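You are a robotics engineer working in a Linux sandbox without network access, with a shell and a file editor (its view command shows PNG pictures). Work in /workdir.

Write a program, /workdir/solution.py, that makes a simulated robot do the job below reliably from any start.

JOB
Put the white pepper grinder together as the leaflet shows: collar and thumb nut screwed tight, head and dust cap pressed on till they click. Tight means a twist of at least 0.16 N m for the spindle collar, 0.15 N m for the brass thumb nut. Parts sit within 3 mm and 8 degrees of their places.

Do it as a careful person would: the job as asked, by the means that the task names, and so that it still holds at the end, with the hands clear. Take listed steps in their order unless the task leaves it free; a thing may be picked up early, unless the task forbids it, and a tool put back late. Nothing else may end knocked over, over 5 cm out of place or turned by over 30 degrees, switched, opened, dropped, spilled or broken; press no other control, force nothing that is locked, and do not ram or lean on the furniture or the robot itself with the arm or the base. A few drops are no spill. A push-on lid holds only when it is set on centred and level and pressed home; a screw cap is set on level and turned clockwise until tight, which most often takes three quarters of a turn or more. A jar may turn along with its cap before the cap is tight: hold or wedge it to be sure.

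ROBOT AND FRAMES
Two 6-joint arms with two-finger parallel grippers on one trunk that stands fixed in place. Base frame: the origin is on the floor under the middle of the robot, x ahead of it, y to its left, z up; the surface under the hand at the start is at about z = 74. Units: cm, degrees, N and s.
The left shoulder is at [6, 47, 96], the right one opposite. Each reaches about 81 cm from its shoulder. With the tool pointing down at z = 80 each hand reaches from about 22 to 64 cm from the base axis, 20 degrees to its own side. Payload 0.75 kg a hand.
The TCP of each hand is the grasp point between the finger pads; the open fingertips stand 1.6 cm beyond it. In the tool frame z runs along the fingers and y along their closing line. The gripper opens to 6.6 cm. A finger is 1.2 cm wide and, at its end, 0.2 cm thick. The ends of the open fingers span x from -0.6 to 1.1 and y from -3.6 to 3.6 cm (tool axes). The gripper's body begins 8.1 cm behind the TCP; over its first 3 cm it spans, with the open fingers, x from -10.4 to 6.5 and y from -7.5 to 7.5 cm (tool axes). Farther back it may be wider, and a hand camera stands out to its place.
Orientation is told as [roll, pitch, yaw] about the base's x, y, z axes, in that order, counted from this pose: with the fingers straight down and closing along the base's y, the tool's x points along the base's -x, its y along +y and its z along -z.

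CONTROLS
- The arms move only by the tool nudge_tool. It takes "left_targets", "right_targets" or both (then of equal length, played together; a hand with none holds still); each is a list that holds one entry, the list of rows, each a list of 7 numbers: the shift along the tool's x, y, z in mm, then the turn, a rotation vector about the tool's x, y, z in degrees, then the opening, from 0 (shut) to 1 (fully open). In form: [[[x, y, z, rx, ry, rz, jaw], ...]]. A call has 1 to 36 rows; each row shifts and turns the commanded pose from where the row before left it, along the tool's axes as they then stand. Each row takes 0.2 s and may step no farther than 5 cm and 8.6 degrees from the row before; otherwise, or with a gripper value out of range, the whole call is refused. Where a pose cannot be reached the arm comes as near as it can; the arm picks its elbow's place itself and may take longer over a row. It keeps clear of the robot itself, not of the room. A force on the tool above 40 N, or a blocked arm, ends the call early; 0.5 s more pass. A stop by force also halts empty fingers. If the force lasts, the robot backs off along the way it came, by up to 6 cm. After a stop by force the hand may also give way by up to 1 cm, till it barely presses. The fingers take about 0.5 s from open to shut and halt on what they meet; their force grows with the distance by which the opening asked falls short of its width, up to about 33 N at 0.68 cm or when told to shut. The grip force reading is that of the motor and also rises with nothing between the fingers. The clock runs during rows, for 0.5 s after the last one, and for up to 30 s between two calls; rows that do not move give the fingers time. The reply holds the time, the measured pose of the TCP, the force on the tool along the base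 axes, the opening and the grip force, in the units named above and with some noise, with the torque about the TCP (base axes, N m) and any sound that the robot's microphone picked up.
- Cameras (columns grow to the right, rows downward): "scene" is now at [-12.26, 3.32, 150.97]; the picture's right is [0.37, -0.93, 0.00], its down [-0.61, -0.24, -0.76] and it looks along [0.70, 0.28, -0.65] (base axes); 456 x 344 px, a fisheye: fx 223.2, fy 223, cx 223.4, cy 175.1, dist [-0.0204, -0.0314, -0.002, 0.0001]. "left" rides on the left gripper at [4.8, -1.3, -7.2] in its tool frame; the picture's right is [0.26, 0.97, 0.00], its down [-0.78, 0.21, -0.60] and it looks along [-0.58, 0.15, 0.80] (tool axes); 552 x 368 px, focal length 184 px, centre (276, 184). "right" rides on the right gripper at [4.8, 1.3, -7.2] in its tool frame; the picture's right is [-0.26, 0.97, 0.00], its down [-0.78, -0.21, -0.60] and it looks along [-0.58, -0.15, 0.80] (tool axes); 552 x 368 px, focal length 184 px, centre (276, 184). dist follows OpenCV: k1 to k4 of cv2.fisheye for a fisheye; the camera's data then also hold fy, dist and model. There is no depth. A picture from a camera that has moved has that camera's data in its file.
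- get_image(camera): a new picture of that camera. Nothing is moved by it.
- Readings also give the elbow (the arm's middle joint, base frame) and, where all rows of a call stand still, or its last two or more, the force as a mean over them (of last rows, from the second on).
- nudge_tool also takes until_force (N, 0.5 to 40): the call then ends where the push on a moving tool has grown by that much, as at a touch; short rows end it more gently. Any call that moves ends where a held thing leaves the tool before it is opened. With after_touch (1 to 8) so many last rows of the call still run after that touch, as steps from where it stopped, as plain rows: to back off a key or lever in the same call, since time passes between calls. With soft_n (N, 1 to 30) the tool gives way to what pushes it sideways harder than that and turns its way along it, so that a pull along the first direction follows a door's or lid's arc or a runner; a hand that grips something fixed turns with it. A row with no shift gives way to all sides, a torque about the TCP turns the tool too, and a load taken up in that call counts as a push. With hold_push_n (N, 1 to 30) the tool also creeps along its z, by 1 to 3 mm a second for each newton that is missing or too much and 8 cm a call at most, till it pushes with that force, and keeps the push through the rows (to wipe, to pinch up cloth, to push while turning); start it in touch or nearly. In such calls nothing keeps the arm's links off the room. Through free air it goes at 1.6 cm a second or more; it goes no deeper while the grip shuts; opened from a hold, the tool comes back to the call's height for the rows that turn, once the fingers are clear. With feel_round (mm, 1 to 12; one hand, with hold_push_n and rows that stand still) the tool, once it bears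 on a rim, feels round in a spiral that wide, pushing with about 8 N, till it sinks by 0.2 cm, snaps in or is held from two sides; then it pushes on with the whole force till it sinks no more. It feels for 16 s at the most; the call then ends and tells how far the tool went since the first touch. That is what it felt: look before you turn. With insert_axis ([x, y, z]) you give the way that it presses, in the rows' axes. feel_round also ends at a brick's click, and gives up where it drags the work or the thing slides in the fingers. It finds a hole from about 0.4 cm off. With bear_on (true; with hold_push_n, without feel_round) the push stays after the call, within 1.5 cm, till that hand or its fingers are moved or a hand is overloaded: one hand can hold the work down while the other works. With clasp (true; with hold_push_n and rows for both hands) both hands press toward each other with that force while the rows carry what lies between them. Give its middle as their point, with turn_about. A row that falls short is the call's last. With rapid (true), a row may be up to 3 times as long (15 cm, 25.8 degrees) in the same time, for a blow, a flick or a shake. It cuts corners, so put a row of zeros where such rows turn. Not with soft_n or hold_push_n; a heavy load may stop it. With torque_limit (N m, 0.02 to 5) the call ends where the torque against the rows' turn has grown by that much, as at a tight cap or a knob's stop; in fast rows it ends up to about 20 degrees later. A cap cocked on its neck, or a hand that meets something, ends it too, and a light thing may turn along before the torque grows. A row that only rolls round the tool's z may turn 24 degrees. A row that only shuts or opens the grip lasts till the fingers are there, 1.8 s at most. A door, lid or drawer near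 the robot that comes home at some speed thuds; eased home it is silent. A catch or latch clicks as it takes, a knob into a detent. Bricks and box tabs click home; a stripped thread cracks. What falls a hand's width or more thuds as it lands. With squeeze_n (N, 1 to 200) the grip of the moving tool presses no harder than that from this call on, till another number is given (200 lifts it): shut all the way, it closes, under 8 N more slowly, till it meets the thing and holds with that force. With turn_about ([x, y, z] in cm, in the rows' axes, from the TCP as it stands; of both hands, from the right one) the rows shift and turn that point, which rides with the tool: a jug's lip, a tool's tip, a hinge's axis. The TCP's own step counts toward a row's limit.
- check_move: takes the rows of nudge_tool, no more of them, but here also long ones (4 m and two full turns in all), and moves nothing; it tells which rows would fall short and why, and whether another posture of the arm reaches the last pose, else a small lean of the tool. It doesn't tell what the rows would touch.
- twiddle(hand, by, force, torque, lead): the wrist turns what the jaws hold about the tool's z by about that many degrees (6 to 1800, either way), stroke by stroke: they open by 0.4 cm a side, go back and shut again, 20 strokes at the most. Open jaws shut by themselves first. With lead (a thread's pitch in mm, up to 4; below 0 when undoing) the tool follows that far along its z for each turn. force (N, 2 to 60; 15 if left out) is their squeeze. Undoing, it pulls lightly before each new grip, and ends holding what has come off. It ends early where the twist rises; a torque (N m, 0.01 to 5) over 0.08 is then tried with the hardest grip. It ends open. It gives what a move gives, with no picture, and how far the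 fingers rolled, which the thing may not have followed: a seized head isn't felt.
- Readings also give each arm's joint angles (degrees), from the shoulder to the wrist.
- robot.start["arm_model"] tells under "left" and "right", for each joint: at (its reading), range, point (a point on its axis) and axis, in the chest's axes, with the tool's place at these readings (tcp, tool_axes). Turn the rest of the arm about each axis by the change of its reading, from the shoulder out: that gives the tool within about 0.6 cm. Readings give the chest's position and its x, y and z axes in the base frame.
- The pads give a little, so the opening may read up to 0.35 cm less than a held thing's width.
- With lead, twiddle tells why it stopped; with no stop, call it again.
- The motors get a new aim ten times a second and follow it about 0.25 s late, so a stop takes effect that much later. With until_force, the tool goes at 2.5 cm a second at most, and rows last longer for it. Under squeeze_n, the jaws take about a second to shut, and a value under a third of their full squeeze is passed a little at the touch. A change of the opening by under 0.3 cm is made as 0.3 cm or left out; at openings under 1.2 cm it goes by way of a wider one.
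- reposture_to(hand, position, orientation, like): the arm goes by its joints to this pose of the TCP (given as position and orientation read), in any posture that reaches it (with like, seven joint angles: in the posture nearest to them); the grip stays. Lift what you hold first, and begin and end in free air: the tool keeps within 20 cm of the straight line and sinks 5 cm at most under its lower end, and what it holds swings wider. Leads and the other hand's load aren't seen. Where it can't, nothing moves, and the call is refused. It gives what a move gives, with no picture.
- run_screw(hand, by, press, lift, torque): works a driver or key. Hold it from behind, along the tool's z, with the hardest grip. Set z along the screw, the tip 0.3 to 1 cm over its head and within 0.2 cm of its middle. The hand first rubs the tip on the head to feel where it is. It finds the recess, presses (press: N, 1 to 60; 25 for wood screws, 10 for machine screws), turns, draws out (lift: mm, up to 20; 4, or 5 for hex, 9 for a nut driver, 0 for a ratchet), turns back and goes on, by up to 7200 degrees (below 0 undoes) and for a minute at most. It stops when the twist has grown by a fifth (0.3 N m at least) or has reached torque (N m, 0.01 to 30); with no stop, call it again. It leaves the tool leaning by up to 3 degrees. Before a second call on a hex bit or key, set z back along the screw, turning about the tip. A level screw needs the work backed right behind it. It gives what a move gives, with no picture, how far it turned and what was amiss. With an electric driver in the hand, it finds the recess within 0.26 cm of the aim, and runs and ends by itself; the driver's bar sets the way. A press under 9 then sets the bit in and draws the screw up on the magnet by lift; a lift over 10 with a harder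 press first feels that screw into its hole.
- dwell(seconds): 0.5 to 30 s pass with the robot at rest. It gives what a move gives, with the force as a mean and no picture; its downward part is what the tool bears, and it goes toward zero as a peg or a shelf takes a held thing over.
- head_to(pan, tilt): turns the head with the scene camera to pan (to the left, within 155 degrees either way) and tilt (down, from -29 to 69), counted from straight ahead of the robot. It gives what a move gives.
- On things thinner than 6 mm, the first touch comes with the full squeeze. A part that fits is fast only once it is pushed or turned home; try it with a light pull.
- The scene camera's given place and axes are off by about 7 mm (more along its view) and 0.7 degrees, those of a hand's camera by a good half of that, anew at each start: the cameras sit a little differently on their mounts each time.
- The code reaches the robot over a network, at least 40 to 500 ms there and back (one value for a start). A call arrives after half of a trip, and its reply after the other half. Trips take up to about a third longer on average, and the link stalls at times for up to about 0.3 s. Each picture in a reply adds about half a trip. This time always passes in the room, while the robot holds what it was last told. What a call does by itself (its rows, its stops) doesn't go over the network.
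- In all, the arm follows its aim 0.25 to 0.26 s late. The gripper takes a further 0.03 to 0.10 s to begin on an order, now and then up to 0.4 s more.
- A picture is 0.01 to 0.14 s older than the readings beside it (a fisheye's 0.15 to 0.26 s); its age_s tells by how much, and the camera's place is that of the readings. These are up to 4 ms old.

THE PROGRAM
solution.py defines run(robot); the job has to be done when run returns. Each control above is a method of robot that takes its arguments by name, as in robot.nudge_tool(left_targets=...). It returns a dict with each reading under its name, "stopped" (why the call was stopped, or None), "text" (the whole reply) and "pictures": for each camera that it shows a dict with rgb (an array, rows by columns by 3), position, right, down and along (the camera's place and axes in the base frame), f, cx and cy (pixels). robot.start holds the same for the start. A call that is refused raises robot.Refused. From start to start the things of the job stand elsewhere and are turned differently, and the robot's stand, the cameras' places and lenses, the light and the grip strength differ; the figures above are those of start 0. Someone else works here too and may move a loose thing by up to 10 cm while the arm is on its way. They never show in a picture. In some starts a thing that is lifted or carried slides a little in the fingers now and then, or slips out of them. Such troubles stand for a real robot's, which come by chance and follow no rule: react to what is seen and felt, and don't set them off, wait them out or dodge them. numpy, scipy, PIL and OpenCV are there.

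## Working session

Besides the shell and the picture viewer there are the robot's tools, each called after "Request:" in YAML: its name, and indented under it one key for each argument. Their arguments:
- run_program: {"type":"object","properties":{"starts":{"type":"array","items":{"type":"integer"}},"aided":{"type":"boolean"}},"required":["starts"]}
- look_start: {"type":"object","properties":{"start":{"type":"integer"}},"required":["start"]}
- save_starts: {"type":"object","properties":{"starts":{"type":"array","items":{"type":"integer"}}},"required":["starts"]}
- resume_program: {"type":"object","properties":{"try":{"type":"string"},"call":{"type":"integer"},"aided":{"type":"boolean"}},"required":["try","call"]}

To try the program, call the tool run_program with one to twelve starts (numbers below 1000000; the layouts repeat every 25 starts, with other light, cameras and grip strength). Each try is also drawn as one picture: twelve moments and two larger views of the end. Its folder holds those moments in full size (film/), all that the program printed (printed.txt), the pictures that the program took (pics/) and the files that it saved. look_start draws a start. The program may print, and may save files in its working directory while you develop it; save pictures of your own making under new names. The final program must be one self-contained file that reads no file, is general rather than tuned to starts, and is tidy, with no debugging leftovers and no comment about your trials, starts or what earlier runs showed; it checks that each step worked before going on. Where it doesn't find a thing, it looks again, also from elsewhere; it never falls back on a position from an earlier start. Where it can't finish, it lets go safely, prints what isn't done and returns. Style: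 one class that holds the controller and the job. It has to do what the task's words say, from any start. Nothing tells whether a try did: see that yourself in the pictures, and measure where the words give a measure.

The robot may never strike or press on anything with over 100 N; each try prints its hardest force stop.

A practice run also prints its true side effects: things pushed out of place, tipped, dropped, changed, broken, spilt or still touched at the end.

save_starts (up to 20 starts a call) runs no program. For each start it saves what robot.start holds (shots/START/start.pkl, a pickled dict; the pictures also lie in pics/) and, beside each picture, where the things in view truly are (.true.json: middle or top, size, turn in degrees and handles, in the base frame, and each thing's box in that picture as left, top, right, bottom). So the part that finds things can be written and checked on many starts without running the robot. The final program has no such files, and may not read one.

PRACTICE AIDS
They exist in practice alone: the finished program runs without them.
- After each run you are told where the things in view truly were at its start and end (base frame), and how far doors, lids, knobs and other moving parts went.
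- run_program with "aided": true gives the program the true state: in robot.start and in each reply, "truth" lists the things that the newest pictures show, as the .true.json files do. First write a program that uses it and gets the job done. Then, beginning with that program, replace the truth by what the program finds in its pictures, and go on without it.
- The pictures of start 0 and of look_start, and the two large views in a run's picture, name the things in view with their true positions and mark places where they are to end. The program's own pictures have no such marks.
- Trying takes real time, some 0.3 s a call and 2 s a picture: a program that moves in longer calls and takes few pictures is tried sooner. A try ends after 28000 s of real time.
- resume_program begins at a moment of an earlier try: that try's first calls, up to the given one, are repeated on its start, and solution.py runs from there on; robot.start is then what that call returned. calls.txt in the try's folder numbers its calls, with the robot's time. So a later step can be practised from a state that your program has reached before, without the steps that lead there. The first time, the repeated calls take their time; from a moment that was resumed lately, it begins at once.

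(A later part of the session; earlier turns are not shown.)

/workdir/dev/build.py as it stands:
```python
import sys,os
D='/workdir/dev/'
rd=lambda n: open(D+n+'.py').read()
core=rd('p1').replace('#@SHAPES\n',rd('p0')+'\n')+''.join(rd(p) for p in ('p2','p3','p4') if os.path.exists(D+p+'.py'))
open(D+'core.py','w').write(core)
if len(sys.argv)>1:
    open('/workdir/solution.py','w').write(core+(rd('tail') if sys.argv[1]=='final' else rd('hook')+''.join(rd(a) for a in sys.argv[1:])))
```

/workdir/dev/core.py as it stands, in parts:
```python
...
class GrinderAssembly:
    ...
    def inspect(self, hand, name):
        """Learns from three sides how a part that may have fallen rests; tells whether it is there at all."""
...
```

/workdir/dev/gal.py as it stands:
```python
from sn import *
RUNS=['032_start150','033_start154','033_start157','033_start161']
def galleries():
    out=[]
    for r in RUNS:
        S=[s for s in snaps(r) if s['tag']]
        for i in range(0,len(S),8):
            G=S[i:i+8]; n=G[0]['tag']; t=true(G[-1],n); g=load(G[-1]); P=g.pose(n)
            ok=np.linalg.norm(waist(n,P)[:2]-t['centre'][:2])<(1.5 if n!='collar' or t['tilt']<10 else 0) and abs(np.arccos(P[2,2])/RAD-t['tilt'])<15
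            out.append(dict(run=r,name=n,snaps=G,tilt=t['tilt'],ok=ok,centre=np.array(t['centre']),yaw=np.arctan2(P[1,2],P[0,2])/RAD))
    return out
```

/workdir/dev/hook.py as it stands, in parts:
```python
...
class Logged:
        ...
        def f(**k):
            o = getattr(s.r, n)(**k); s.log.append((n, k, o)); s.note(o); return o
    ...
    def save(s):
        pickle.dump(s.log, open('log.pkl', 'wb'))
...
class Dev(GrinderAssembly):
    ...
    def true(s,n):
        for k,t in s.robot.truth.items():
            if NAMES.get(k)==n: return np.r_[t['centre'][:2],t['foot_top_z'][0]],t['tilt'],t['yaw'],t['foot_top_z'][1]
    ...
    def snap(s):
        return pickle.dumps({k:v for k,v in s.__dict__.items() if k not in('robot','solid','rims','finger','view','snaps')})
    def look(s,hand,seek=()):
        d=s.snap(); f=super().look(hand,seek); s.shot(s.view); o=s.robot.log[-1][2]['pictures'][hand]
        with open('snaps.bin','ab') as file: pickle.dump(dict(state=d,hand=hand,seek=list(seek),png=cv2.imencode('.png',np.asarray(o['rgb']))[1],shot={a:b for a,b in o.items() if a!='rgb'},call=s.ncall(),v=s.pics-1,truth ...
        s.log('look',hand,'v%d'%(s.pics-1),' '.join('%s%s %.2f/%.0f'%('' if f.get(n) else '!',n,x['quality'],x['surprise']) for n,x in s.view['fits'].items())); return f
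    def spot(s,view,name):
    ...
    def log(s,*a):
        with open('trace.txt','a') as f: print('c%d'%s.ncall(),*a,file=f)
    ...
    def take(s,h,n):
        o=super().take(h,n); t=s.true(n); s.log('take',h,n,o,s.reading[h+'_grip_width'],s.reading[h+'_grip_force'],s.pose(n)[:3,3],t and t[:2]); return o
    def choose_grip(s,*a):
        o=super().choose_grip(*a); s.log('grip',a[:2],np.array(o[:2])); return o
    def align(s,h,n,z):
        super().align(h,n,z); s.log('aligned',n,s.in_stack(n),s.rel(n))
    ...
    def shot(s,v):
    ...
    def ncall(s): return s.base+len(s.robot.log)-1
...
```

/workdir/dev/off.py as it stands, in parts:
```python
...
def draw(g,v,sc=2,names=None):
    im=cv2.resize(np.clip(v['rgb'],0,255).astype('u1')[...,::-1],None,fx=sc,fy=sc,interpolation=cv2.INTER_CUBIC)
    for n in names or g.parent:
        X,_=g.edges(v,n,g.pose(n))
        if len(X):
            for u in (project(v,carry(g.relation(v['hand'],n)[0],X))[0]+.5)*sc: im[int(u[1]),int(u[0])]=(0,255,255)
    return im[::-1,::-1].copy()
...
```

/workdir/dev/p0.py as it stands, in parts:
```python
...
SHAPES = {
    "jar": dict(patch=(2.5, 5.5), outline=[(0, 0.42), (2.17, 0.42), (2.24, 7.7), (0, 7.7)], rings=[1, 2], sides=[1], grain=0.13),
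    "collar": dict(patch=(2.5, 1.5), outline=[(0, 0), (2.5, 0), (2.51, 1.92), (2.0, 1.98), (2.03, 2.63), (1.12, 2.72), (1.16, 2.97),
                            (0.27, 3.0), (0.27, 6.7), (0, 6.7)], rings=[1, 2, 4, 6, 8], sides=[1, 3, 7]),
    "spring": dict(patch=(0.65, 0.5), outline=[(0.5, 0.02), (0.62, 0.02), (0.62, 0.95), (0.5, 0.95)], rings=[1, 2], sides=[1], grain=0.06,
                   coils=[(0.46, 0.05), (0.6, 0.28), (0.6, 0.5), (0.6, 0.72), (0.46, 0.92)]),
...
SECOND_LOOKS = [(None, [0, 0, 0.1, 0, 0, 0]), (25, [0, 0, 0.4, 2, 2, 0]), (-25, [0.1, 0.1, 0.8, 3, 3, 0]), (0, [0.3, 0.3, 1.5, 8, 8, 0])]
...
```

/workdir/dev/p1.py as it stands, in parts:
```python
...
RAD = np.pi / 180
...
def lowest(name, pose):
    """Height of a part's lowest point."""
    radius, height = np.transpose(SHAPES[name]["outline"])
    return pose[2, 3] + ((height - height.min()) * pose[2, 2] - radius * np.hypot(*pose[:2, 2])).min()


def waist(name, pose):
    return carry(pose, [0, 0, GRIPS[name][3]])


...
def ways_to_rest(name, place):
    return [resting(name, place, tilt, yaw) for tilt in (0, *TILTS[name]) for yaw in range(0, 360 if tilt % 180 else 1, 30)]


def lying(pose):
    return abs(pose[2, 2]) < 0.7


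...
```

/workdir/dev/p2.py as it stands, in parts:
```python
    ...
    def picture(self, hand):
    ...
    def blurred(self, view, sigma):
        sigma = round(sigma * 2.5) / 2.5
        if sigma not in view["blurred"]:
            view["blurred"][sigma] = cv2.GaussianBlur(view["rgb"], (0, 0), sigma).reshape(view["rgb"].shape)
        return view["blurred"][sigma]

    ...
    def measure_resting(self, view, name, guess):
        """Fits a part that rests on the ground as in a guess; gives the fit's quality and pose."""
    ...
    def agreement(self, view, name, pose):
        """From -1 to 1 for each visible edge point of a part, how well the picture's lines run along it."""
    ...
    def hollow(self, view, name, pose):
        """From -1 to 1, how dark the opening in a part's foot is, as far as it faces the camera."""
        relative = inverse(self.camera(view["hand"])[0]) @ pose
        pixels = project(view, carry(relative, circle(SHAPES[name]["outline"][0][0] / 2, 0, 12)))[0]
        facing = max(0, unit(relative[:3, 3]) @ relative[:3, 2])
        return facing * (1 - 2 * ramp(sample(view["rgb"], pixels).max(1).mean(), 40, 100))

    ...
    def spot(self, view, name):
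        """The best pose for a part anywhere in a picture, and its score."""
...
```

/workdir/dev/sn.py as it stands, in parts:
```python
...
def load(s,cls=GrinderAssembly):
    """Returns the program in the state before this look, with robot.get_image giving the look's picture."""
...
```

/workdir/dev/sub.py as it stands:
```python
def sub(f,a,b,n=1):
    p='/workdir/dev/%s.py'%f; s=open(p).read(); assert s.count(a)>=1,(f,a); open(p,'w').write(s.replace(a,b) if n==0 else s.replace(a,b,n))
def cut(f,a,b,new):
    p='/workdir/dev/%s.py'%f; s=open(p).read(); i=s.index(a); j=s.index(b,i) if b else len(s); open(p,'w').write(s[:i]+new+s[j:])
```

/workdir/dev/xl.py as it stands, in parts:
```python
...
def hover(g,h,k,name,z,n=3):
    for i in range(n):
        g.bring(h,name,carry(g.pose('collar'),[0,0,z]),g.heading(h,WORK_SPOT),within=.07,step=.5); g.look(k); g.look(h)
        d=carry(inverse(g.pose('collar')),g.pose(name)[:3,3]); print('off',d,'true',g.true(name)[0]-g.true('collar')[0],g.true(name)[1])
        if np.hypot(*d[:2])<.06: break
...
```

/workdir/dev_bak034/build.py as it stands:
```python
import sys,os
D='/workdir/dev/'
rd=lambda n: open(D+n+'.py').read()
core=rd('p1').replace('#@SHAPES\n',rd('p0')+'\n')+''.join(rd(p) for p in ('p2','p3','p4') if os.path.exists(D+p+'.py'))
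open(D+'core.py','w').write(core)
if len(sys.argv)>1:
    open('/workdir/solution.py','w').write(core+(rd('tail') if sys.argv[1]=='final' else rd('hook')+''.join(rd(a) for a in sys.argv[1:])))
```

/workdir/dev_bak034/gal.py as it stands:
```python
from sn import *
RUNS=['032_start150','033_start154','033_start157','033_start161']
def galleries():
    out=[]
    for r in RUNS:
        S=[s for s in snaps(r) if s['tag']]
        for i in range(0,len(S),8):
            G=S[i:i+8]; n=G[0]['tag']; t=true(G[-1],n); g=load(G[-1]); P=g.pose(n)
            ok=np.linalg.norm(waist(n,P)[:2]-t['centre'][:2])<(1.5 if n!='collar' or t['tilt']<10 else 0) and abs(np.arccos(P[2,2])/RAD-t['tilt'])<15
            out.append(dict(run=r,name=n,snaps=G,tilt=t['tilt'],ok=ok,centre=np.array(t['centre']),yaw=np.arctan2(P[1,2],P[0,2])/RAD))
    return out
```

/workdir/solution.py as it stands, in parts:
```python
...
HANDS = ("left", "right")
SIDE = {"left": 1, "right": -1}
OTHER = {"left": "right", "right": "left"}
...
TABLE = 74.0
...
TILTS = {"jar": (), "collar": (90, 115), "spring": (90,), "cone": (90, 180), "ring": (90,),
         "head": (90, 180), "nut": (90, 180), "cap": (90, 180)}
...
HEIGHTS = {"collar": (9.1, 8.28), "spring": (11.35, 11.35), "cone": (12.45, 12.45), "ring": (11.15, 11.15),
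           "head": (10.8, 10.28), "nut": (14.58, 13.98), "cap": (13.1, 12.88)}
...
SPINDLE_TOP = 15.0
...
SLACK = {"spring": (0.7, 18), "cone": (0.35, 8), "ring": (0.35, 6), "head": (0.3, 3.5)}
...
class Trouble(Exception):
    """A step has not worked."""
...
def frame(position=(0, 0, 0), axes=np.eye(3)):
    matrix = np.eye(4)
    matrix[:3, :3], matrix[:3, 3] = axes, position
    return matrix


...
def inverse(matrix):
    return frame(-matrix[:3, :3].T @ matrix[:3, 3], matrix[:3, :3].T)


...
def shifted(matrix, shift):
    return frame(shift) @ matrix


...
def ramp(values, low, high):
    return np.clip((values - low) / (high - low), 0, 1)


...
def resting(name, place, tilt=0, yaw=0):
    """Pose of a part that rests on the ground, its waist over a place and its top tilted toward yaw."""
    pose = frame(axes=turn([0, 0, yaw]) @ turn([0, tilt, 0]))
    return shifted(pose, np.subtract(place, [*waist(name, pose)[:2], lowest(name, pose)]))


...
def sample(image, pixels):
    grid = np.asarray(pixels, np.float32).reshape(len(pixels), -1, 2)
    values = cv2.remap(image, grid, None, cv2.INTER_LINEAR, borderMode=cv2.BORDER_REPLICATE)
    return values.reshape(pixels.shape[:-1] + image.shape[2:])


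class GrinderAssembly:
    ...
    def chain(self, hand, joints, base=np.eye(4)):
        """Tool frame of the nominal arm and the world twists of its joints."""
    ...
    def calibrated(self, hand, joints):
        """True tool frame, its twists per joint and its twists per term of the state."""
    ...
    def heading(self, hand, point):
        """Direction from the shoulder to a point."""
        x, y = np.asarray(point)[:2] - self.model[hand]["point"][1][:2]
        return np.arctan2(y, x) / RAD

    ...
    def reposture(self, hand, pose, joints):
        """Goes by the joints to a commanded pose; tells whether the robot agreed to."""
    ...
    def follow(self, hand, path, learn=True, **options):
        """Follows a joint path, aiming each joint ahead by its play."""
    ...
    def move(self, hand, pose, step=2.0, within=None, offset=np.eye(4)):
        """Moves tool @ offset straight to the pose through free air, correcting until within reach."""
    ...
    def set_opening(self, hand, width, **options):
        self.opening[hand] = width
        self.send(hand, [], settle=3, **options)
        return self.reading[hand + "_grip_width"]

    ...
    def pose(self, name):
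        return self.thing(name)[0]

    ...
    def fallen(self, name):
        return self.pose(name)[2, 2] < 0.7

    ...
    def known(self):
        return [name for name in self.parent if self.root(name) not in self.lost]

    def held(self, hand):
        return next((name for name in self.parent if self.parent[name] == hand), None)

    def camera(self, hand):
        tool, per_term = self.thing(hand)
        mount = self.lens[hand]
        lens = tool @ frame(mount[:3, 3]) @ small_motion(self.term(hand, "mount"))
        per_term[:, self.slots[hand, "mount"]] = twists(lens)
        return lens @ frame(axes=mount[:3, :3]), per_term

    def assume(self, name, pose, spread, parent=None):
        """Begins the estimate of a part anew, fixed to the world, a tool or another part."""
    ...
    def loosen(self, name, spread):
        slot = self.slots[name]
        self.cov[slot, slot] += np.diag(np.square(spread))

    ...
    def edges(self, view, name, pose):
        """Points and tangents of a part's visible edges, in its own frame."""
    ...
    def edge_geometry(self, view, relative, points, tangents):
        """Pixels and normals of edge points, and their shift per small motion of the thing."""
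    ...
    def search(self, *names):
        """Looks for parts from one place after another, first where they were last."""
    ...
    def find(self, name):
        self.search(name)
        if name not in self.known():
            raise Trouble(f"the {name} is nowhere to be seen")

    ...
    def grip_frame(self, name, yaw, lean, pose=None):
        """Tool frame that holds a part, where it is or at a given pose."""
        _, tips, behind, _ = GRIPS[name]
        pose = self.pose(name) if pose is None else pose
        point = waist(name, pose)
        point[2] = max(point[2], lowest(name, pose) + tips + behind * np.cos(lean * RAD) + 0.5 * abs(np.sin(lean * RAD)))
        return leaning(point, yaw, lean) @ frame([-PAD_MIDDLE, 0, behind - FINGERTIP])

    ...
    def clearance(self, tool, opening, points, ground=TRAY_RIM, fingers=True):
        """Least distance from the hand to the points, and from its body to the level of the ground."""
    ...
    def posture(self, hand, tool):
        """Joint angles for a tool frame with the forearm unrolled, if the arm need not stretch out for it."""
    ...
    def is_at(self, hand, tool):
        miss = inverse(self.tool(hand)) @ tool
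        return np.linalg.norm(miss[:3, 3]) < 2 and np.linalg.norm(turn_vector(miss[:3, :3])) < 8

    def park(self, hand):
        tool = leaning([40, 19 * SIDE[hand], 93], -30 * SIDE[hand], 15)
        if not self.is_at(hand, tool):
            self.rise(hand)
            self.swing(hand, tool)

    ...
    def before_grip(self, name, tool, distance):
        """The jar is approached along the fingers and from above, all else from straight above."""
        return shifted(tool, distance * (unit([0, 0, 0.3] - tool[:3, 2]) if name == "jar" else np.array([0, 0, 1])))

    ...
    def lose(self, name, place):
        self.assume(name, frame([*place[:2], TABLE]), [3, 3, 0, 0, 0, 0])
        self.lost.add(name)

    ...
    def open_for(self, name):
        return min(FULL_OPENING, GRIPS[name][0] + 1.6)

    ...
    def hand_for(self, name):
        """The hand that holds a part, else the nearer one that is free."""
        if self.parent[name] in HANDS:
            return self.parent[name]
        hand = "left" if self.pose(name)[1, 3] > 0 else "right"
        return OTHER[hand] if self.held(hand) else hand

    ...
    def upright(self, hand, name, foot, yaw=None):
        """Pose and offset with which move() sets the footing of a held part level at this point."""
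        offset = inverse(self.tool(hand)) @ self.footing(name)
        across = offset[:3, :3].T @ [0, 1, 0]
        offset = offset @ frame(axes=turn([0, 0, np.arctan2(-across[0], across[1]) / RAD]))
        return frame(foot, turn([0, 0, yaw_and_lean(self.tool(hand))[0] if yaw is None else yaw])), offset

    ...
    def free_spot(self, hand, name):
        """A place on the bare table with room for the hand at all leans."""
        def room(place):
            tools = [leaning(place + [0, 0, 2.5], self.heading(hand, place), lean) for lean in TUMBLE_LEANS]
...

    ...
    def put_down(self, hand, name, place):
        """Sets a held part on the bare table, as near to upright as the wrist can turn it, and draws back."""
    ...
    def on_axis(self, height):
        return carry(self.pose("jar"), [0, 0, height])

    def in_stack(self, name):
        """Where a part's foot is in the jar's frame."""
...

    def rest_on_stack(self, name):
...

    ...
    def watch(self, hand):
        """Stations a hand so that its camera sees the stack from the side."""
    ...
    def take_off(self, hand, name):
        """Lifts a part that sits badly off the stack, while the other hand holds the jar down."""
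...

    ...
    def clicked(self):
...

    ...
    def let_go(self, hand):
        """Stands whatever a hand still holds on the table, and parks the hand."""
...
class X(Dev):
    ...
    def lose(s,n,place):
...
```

```bash
cd /workdir; cat > /tmp/a.py <<'E'
from gal import *
Gs=galleries(); ims=[]
for G in Gs:
    n=G['name']
    if (G['run'][-3:],n,G['tilt']) in (('150','collar',4),('157','head',0),('157','head',123),('150','ring',146),('157','cap',0),('150','spring',90)):
        s=G['snaps'][6]; g=load(s); v=g.picture(s['hand']); ims.append(draw(g,v,1))
save(ims,3)
for G in Gs:
    n=G['name']
    if n!='spring' or G['run'].endswith('150'): continue
    s=G['snaps'][6]; g=load(s); v=g.picture(s['hand']); g.lost.add(n); g.unsure={n}; sc,P=g.spot(v,n)
    place=np.r_[waist(n,P)[:2],lowest(n,P)]; Q=ways_to_rest(n,place)[:7]; print(G['run'],G['tilt'],G['yaw']%180)
    T=np.zeros((4,7))
    for k in (1,2,0):
        s=G['snaps'][k]; g=load(s); v=g.picture(s['hand']); g.lost.add(n)
        F=[g.measure_resting(v,n,q) for q in Q]
        for j,(sg,sides) in enumerate(((.8,[1]),(.4,[1]),(.4,[]),(.8,[]))):
            SHAPES[n]['sides']=sides
            down,right=np.gradient(g.blurred(v,sg),axis=(0,1)); v['tensor']=cv2.GaussianBlur(np.dstack([p.mean(2) for p in(right**2,down**2,right*down)]),(0,0),1)
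            A=[g.agreement(v,n,p) for q,p in F]; T[j]+=[a.mean()*q*len(a)**.55 for a,(q,p) in zip(A,F)]
        SHAPES[n]['sides']=[1]
        print('   q',np.array([q for q,p in F]),'a',np.array([a.mean() for a in A]),'yaw',np.array([np.arctan2(p[1,2],p[0,2])/RAD%180 for q,p in F]).round())
    print(T)
E
PYTHONPATH=$PYTHONPATH:/workdir/dev timeout 550 python /tmp/a.py
```

```text
033_start154 0 59.73185327645338
   q [0.42 0.41 0.45 0.38 0.48 0.46 0.6 ] a [0.39 0.07 0.13 0.08 0.09 0.17 0.2 ] yaw [  0. 177.  32.  59.  86. 130. 154.]
   q [0.55 0.39 0.49 0.39 0.33 0.35 0.42] a [0.65 0.13 0.1  0.06 0.05 0.01 0.12] yaw [  0. 178.  28.  65.  92. 128. 142.]
   q [0.56 0.31 0.5  0.51 0.5  0.46 0.48] a [0.42 0.16 0.16 0.25 0.24 0.15 0.25] yaw [  0. 178.  50.  69.  76. 125. 149.]
[[7.52 1.56 2.12 2.22 2.33 2.   3.22]
 [7.62 1.56 1.99 2.22 2.33 1.86 2.56]
 [7.37 1.14 1.59 1.7  1.83 1.36 2.12]
 [7.21 1.2  1.78 1.68 1.78 1.49 2.78]]
033_start154 90 134.09237849770867
   q [0.35 0.36 0.39 0.31 0.33 0.47 0.51] a [ 0.15 -0.03  0.15  0.23  0.17  0.08  0.08] yaw [  0. 176.  41.  55.  84. 132. 138.]
   q [0.38 0.37 0.3  0.22 0.36 0.42 0.45] a [ 0.28  0.14  0.05 -0.01  0.04  0.1   0.2 ] yaw [  0. 171.  26.  66.  97. 132. 142.]
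   q [0.48 0.44 0.36 0.54 0.37 0.5  0.46] a [0.21 0.06 0.09 0.07 0.08 0.24 0.26] yaw [  0.   6.  36.  49.  89. 124. 144.]
[[ 2.63  1.01  1.29  1.27  1.1   2.49  2.95]
 [ 2.13  0.75 -0.39 -0.17  1.22  4.3   4.52]
 [ 2.02  0.44 -0.86 -0.62  1.17  4.14  4.46]
 [ 2.46  0.68  0.98  0.99  0.96  1.86  2.42]]
033_start157 0 0.0
   q [0.39 0.52 0.25 0.43 0.47 0.41 0.5 ] a [0.14 0.31 0.19 0.02 0.15 0.26 0.29] yaw [  0. 173.  24.  60.  88. 124. 156.]
   q [0.31 0.29 0.33 0.35 0.36 0.32 0.26] a [ 0.57  0.24  0.12 -0.12 -0.14  0.16  0.23] yaw [  0.   2.  21.  68.  91. 119. 158.]
   q [0.59 0.42 0.32 0.36 0.26 0.45 0.31] a [0.25 0.21 0.23 0.26 0.14 0.21 0.2 ] yaw [  0. 171.  28.  57.  87. 123. 158.]
[[3.75 2.94 1.56 0.92 1.06 2.67 2.42]
 [4.15 3.01 1.57 1.09 1.09 2.75 2.47]
 [3.76 2.88 1.39 0.68 0.52 2.32 2.34]
 [3.36 2.84 1.41 0.51 0.52 2.26 2.32]]
033_start161 0 125.40223931507457
   q [0.36 0.47 0.5  0.27 0.37 0.55 0.38] a [0.25 0.08 0.09 0.08 0.13 0.1  0.12] yaw [  0. 162.  34.  57.  92. 127. 152.]
   q [0.33 0.38 0.46 0.3  0.45 0.36 0.39] a [0.56 0.13 0.16 0.09 0.06 0.08 0.15] yaw [  0.   5.  31.  53. 102. 116. 138.]
   q [0.32 0.29 0.36 0.41 0.29 0.37 0.42] a [0.4  0.13 0.12 0.23 0.2  0.29 0.23] yaw [  0. 174.  43.  66.  82. 117. 144.]
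[[4.05 1.28 1.62 1.58 1.7  2.27 2.2 ]
 [4.11 1.14 1.54 1.71 1.74 2.22 2.05]
 [3.88 0.94 1.33 1.52 1.34 1.72 1.72]
 [3.77 1.12 1.47 1.36 1.26 1.78 1.84]]
033_start161 90 135.444210965093
   q [0.41 0.37 0.4  0.4  0.43 0.59 0.51] a [ 0.24 -0.05  0.23  0.25  0.18  0.08  0.03] yaw [  0. 170.  37.  56.  91. 135. 144.]
   q [0.38 0.34 0.35 0.24 0.37 0.41 0.42] a [ 0.29  0.22  0.2   0.11 -0.01  0.01  0.1 ] yaw [  0. 178.  29.  55. 102. 128. 143.]
   q [0.52 0.33 0.41 0.38 0.33 0.46 0.47] a [0.18 0.06 0.13 0.11 0.14 0.2  0.17] yaw [  0.   8.  37.  58.  85. 125. 145.]
[[ 3.09  0.94  2.21  1.7   1.35  1.96  1.8 ]
 [ 2.77  0.5   0.44  0.27  1.56  4.2   3.46]
 [ 2.55  0.34 -0.06 -0.06  1.31  3.88  3.26]
 [ 2.79  0.74  1.95  1.54  1.09  1.29  1.27]]
```

View /tmp/m.png

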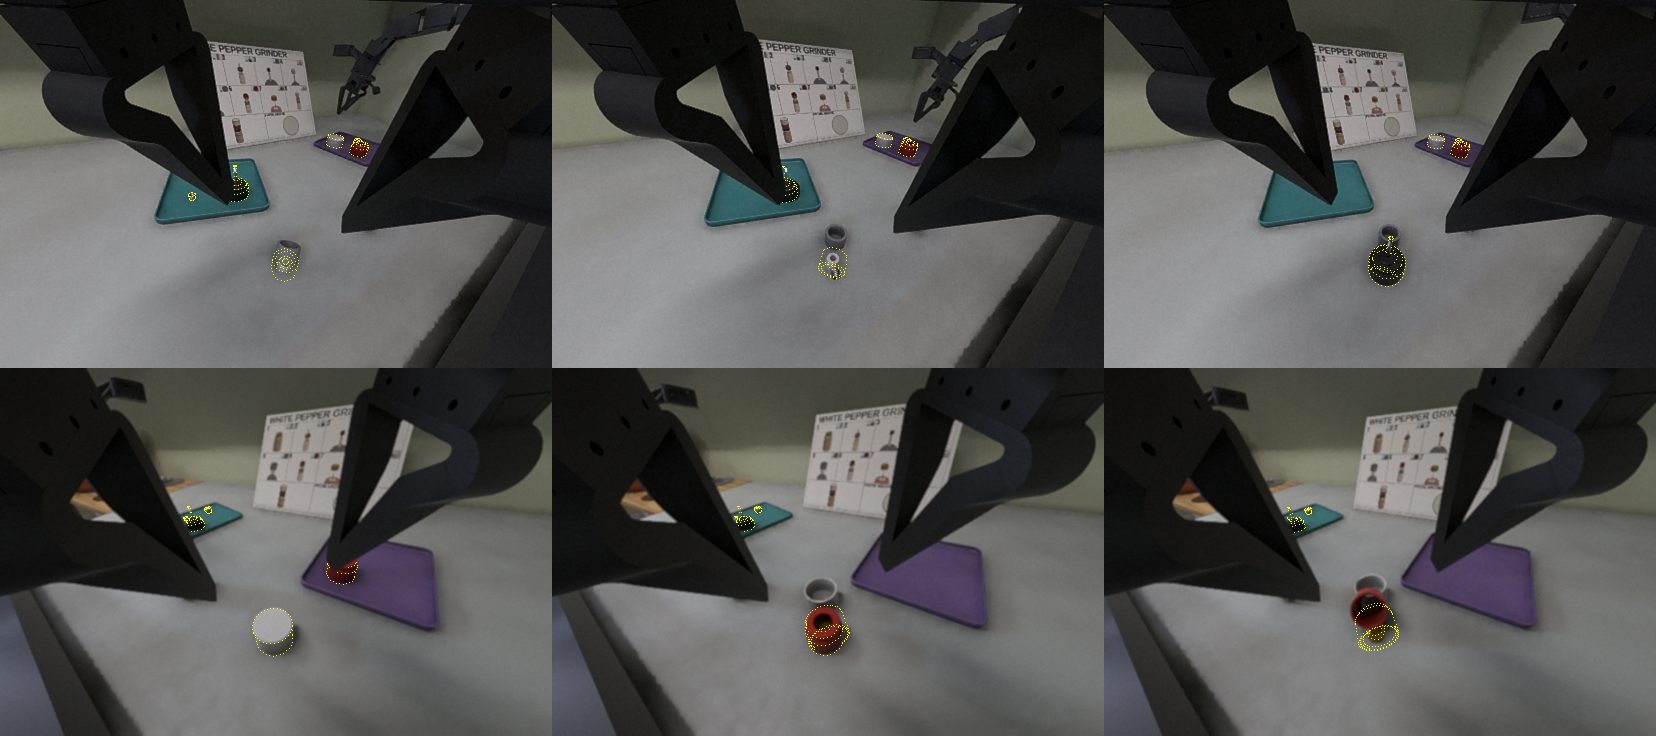

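```bash
cd /workdir; cat > /tmp/e6.py <<'E'
from sub import sub,cut
cut('p2','        if "tensor" not in view:','    def hollow(','''        coils = SHAPES[name].get("coils", ())
        points, tangents = self.edges(view, name, pose, coils)
        if len(points) < 10:
            return np.zeros(1)
        pixels, normals, _ = self.edge_geometry(view, inverse(self.camera(view["hand"])[0]) @ pose, points, tangents)
        down, right = np.gradient(self.blurred(view, 0.4 if coils else 0.8), axis=(0, 1))
        tensor = np.dstack([product.mean(2) for product in (right ** 2, down ** 2, right * down)])
        (xx, yy, xy), (x, y) = sample(cv2.GaussianBlur(tensor, (0, 0), 1), pixels).T, normals.T
        return ((xx - yy) * (x ** 2 - y ** 2) + 4 * xy * x * y) / (xx + yy + 10)

''')
sub('p2','''ramp(sample(view["rgb"], pixels).max(1).mean(), 40, 100))''','''ramp(sample(view["rgb"], pixels).max(1).mean() / (0.25 + facing), 55, 112))''')
# ---- search
cut('p3','    def find(self','    # --------------------------------------------------------------- handling','''    def find(self, name):
        """Tells whether a part's place is known or can be found, be the part upright or not."""
        self.search(name)
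        if name not in self.known():
            self.doubt(name)
            self.decoys.clear()
            self.search(name)
        return name in self.known()

    def doubt(self, name):
        """Notes that a part may have fallen over."""
        if TILTS[name]:
            self.unsure.add(name)

''')
# ---- swing
cut('p3','    def swing(self','    def is_at(','''    def goal(self, hand, tool):
        joints = self.posture(hand, tool)
        if joints is None:
            raise Trouble(f"the {hand} hand cannot reach {np.round(tool[:3, 3])}")
        return joints

    def swing(self, hand, tool):
        """Moves an empty hand to a tool frame, over the top of whatever stands in the way."""
        obstacles = self.obstacles(None)
        way = [self.calibrated(hand, joints)[0] for joints in np.linspace(self.joints[hand], self.goal(hand, tool), 14)[1:-1]]
        if min(self.clearance(pose, self.opening[hand], obstacles, TABLE) for pose in way) < 0.7:
            self.rise(hand, CRUISE)
            self.sweep(hand, self.goal(hand, shifted(tool, [0, 0, max(0, CRUISE - tool[2, 3])])))
        self.sweep(hand, self.goal(hand, tool))

    def sweep(self, hand, goal):
        """Moves by the joints, so that the wrist may pass its straight position."""
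        pitches = self.joints[hand][4], goal[4]
        if min(pitches) < 10 and max(pitches) > -10:
            self.reposture(hand, self.chain(hand, goal - self.play[hand][0])[0], goal)
        for step in (3.0, 1.5, 1.0):
            way = np.abs((goal - self.joints[hand]) * [1.3, 1.3, 1, 0.5, 0.5, 0.5]).max()
            if not self.follow(hand, np.linspace(self.joints[hand], goal, int(way / step) + 2)[1:]):
                return
        raise Trouble(f"the {hand} arm is blocked")

    def rise(self, hand, height=86):
        """Draws a hand up out of whatever stands on the table."""
        tool = self.tool(hand)
        if tool[2, 3] < height - 1:
            self.move(hand, shifted(tool, [0, 0, height - tool[2, 3]]), step=1.2)

''')
sub('p0','PAD_MIDDLE =','CRUISE = 94.0\nPAD_MIDDLE =')
# ---- grips
sub('p3','''        if abs(pose[2, 2]) < 0.7:
            yaws''','''        if lying(pose):
            yaws''')
sub('p3','''reaches a part with most room."""
''','''reaches a part with most room, if there are any."""
''')
sub('p3','room = min(self.clearance(pose, self.opening[hand], obstacles, ground) for pose in way)','room = min(self.clearance(pose, self.open_for(name), obstacles, ground) for pose in way)')
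sub('p3','room = min(room, self.clearance(tool, self.opening[hand], own, ground, fingers=False) + 0.5)','room = min(room, self.clearance(tool, 0, own, ground, fingers=False) + 0.5)')
sub('p3','''        raise Trouble(f"the {hand} hand has no way to take the {name}")
''','''        return None
''')
sub('p3','''            yaw, lean = self.choose_grip(hand, name)
            above = self.before_grip(name, self.grip_frame(name, yaw, lean), 10)
''','''            grip = self.choose_grip(hand, name)
            if not grip:
                return False
            above = self.before_grip(name, self.grip_frame(name, *grip), 10)
''')
sub('p3','self.move(hand, self.before_grip(name, self.grip_frame(name, yaw, lean), distance), step, within)','self.move(hand, self.before_grip(name, self.grip_frame(name, *grip), distance), step, within)')
sub('p3','''            if not self.look(hand, seek=[] if self.parent[name] else [name]).get(name):
                return False
''','''            if not self.look(hand, seek=[] if self.parent[name] or self.fallen(name) else [name]).get(name):
                return False
''')
sub('p3','''            self.set_opening(hand, self.open_for(name))
            return False
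        self.hold''','''            self.set_opening(hand, self.open_for(name))
            self.doubt(name)
            return False
        self.hold''')
sub('p3','''                self.lose(name, self.pose(name)[:3, 3])
            raise Trouble(f"the {name} has slipped''','''                self.lose(name, self.pose(name)[:3, 3])
                self.doubt(name)
            raise Trouble(f"the {name} has slipped''')
cut('p3','    def hand_for(','    def upright(','''    def hand_for(self, name):
        """The hand that holds a part, else a free one that can take it, by preference the nearer."""
        if self.parent[name] in HANDS:
            return self.parent[name]
        near = "left" if self.pose(name)[1, 3] > 0 else "right"
        hands = [hand for hand in (near, OTHER[near]) if not self.held(hand)]
        return next((hand for hand in hands if self.choose_grip(hand, name)), hands[0])

    def pick_up(self, hand, name):
        """Takes a part, after a closer look if it may have fallen; else gives it up as lost."""
        apart = {each: np.linalg.norm((self.pose(name) - self.tool(each))[:2, 3]) for each in HANDS}
        if name == "jar" or name in self.unsure or self.fallen(name) or apart[OTHER[hand]] < 24:
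            self.park(OTHER[hand])
        if apart[hand] > 20 or self.tool(hand)[2, 2] > -0.6:
            self.park(hand)
        if not (self.inspect(hand, name) if name in self.unsure else self.take(hand, name)):
            self.lose(name, waist(name, self.pose(name)))
            if name in self.missed:
                self.doubt(name)
            self.missed.add(name)
            self.move(hand, self.before_grip(name, self.tool(hand), 5), step=1.0)

    def fetch(self, name):
        """Gets a part into a hand, upright, looking for it anew whenever it is not where it was."""
        for _ in range(14):
            if not self.find(name):
                raise Trouble(f"the {name} is nowhere to be seen")
            hand = self.hand_for(name)
            if self.held(hand) != name:
                self.pick_up(hand, name)
            elif self.fallen(name):
                self.put_down(hand, name, self.free_spot(hand, name))
            else:
                return hand
        raise Trouble(f"the {name} cannot be picked up")

''')
sub('p3','''            self.lose(name, waist(name, self.pose(name)))
        self.set_opening(hand, self.open_for(name))
        self.look(hand)
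''','''            self.assume(name, resting(name, [*waist(name, self.pose(name))[:2], TABLE]), [1, 1, 0, 0, 0, 0])
            self.doubt(name)
        self.set_opening(hand, self.open_for(name))
        self.look(hand)
''')
# ---- stack
sub('p4','''        self.assume(name, self.pose("jar") @ frame([0, 0, HEIGHTS[name][0]]), [0.08, 0.08, 0.2, 2.5, 2.5, 0], "jar")
''','''        self.assume(name, self.pose("jar") @ frame([0, 0, HEIGHTS[name][0]]), [0.08, 0.08, 0.2, 2.5, 2.5, 0], "jar")
        self.unsure.discard(name)
''')
sub('p4','''        else:
            raise Trouble(f"the {name} does not go on")''','''        else:
            self.let_go(hand)
            raise Trouble(f"the {name} does not go on")''')
cut('p4','    def sits(','    def clicked(','''    def hover(self, hand, name, swing=0):
        """Brings a hand over the stack, as it would stand before gripping a part there."""
        yaw = self.heading(hand, self.on_axis(0)) + swing
        self.swing(hand, self.grip_frame(name, yaw, 20, frame(self.on_axis(SPINDLE_TOP + 3))))

    def sits(self, hand, name, low, high):
        """Looks whether a part on the stack stands straight, with its foot between these heights."""
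        slack, tilt = SLACK.get(name, (0.3, 5))
        sightings = 0
        for swing, spread in SECOND_LOOKS:
            if swing is not None:
                self.hover(hand, name, swing)
            self.loosen(name, spread)
            if [self.look(each).get(name) for each in (hand, OTHER[hand])][0]:
                if self.pose(name)[2, 2] > np.cos(tilt * RAD) and low - slack < self.in_stack(name)[2] < high + slack:
                    return True
                sightings += 1
            if sightings > 1:
                break
        if not sightings:
            self.lose(name, self.on_axis(0) + [5, 5 * SIDE[hand], 0])
            self.doubt(name)
            raise Trouble(f"the {name} is not on the grinder")
        return False

''')
sub('p4','''        self.find(name)
        hand = self.hand_for(name)
        if self.parent[name] == "jar":
            self.watch(OTHER[hand])
            self.swing(hand, self.grip_frame(name, self.heading(hand, self.on_axis(0)), 20, frame(self.on_axis(SPINDLE_TOP + 3))))
        else:
            self.watch(OTHER[hand])
            hand''','''        if not self.find(name):
            # If it is not on the table, it can only be on the stack.
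            self.rest_on_stack(name)
        hand = self.hand_for(name)
        self.watch(OTHER[hand])
        if self.parent[name] == "jar":
            self.opening[hand] = self.open_for(name)
            self.hover(hand, name)
        else:
            hand''')
sub('p4','''                self.take_off(hand, name)
                raise Trouble(f"the {name} has not clicked")''','''                self.take_off(hand, name)
                self.let_go(hand)
                raise Trouble(f"the {name} has not clicked")''')
E
cd dev; PYTHONPATH=$PYTHONPATH:/workdir/dev python /tmp/e6.py; python - <<'E'
import re
p='/workdir/dev/hook.py'; s=open(p).read()
s=s.replace("s.log('grip',a[:2],np.array(o[:2]))","s.log('grip',a[:2],o and np.array(o[:2]))")
s=s.replace("""    def align(s,h,n,z):""","""    def inspect(s,h,n):
        s.ws=[]; o=super().inspect(h,n); P=s.pose(n); k=len(ways_to_rest(n,[0,0,0])); W=np.array(s.ws).reshape(-1,k,2); M=W[...,1].sum(0); b=M.argmax()
        s.log('inspect',h,n,o,'views',len(W),'tilt %.0f yaw %.0f'%(np.arccos(P[2,2])/RAD,np.arctan2(P[1,2],P[0,2])/RAD),waist(n,P),'clar',W[:,b,0],'merits',M.round(1),'TRUE',s.true(n)); s.shot(s.view); return o
    def weigh(s,v,n,q):
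        if not len(s.ws)%len(ways_to_rest(n,[0,0,0])): s.keep(s.snap(),v['hand'],(),{},'inspect','')
        o=super().weigh(v,n,q); s.ws.append(o[1:]); return o
    def rise(s,h,*a):
        if a: s.log('DETOUR',h,sys._getframe(2).f_code.co_name)
        super().rise(h,*a)
    def keep(s,d,hand,seek,f,by,by2):
        o=[e for e in s.robot.log if e[0]=='get_image'][-1][2]['pictures'][hand]
        with open('snaps.bin','ab') as file: pickle.dump(dict(state=d,hand=hand,seek=list(seek),png=cv2.imencode('.png',np.asarray(o['rgb']))[1],shot={a:b for a,b in o.items() if a!='rgb'},call=s.ncall(),v=s.pics-1,truth=dict(s.robot.truth),found=f,by=by,by2=by2,tag=getattr(s,'tag',None)),file)
    def accept(s,v,n,f):
        f['agree']=s.agreement(v,n,f['pose']).mean() if n!='jar' else 0; return super().accept(v,n,f)
    def align(s,h,n,z):""")
i=s.index("        d=s.snap(); f=super().look"); j=s.index("        s.log('look',hand")
s=s[:i]+"        d=s.snap(); f=super().look(hand,seek); s.shot(s.view); s.keep(d,hand,seek,f,sys._getframe(1).f_code.co_name,sys._getframe(2).f_code.co_name)\n"+s[j:]
s=s.replace("""'%s%s %.2f/%.0f'%('' if f.get(n) else '!',n,x['quality'],x['surprise'])""","""'%s%s %.2f/%.0f/%.2f'%('' if f.get(n) else '!',n,x['quality'],x['surprise'],x.get('agree',0))""")
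open(p,'w').write(s)
E
cd ..; python dev/build.py full; python -m pyflakes solution.py 2>&1 | head; python -c "import solution"
```

```text
python3.13: No module named pyflakes
```

```bash
cd /workdir && ls && wc -l dev/*.py solution.py
```

```text
dev
dev_bak030
dev_bak034
pics
runs
shots
solution.py
start0
   176 dev/ba.py
    76 dev/base.py
     7 dev/build.py
  1666 dev/core.py
    22 dev/e1.py
    40 dev/e2.py
    26 dev/e3.py
    13 dev/e4.py
    13 dev/e5.py
    16 dev/fing.py
    64 dev/fing2.py
     6 dev/full.py
    11 dev/gal.py
   110 dev/hook.py
     6 dev/jl.py
     5 dev/ld.py
    17 dev/mont.py
    36 dev/off.py
    73 dev/p0.py
   379 dev/p1.py
   424 dev/p2.py
   446 dev/p3.py
   344 dev/p4.py
     9 dev/res.py
    23 dev/slides.py
    37 dev/sn.py
    33 dev/snap.py
     4 dev/sub.py
    20 dev/t1.py
    16 dev/t10.py
    20 dev/t2.py
    24 dev/t3.py
    21 dev/t4.py
    18 dev/t5.py
    21 dev/t6.py
    17 dev/t7.py
     9 dev/t8.py
    20 dev/t9.py
     4 dev/tail.py
     6 dev/tr.py
    25 dev/util.py
     7 dev/vm.py
    12 dev/x1.py
     9 dev/x10.py
    20 dev/x11.py
    16 dev/x12.py
    19 dev/x13.py
    14 dev/x14.py
    18 dev/x16.py
    20 dev/x2.py
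    18 dev/x3.py
    50 dev/x31.py
    16 dev/x4.py
    27 dev/x5.py
    13 dev/x6.py
    42 dev/x7.py
     7 dev/x8.py
    15 dev/x9.py
    29 dev/xl.py
  1782 solution.py
  6437 total
```

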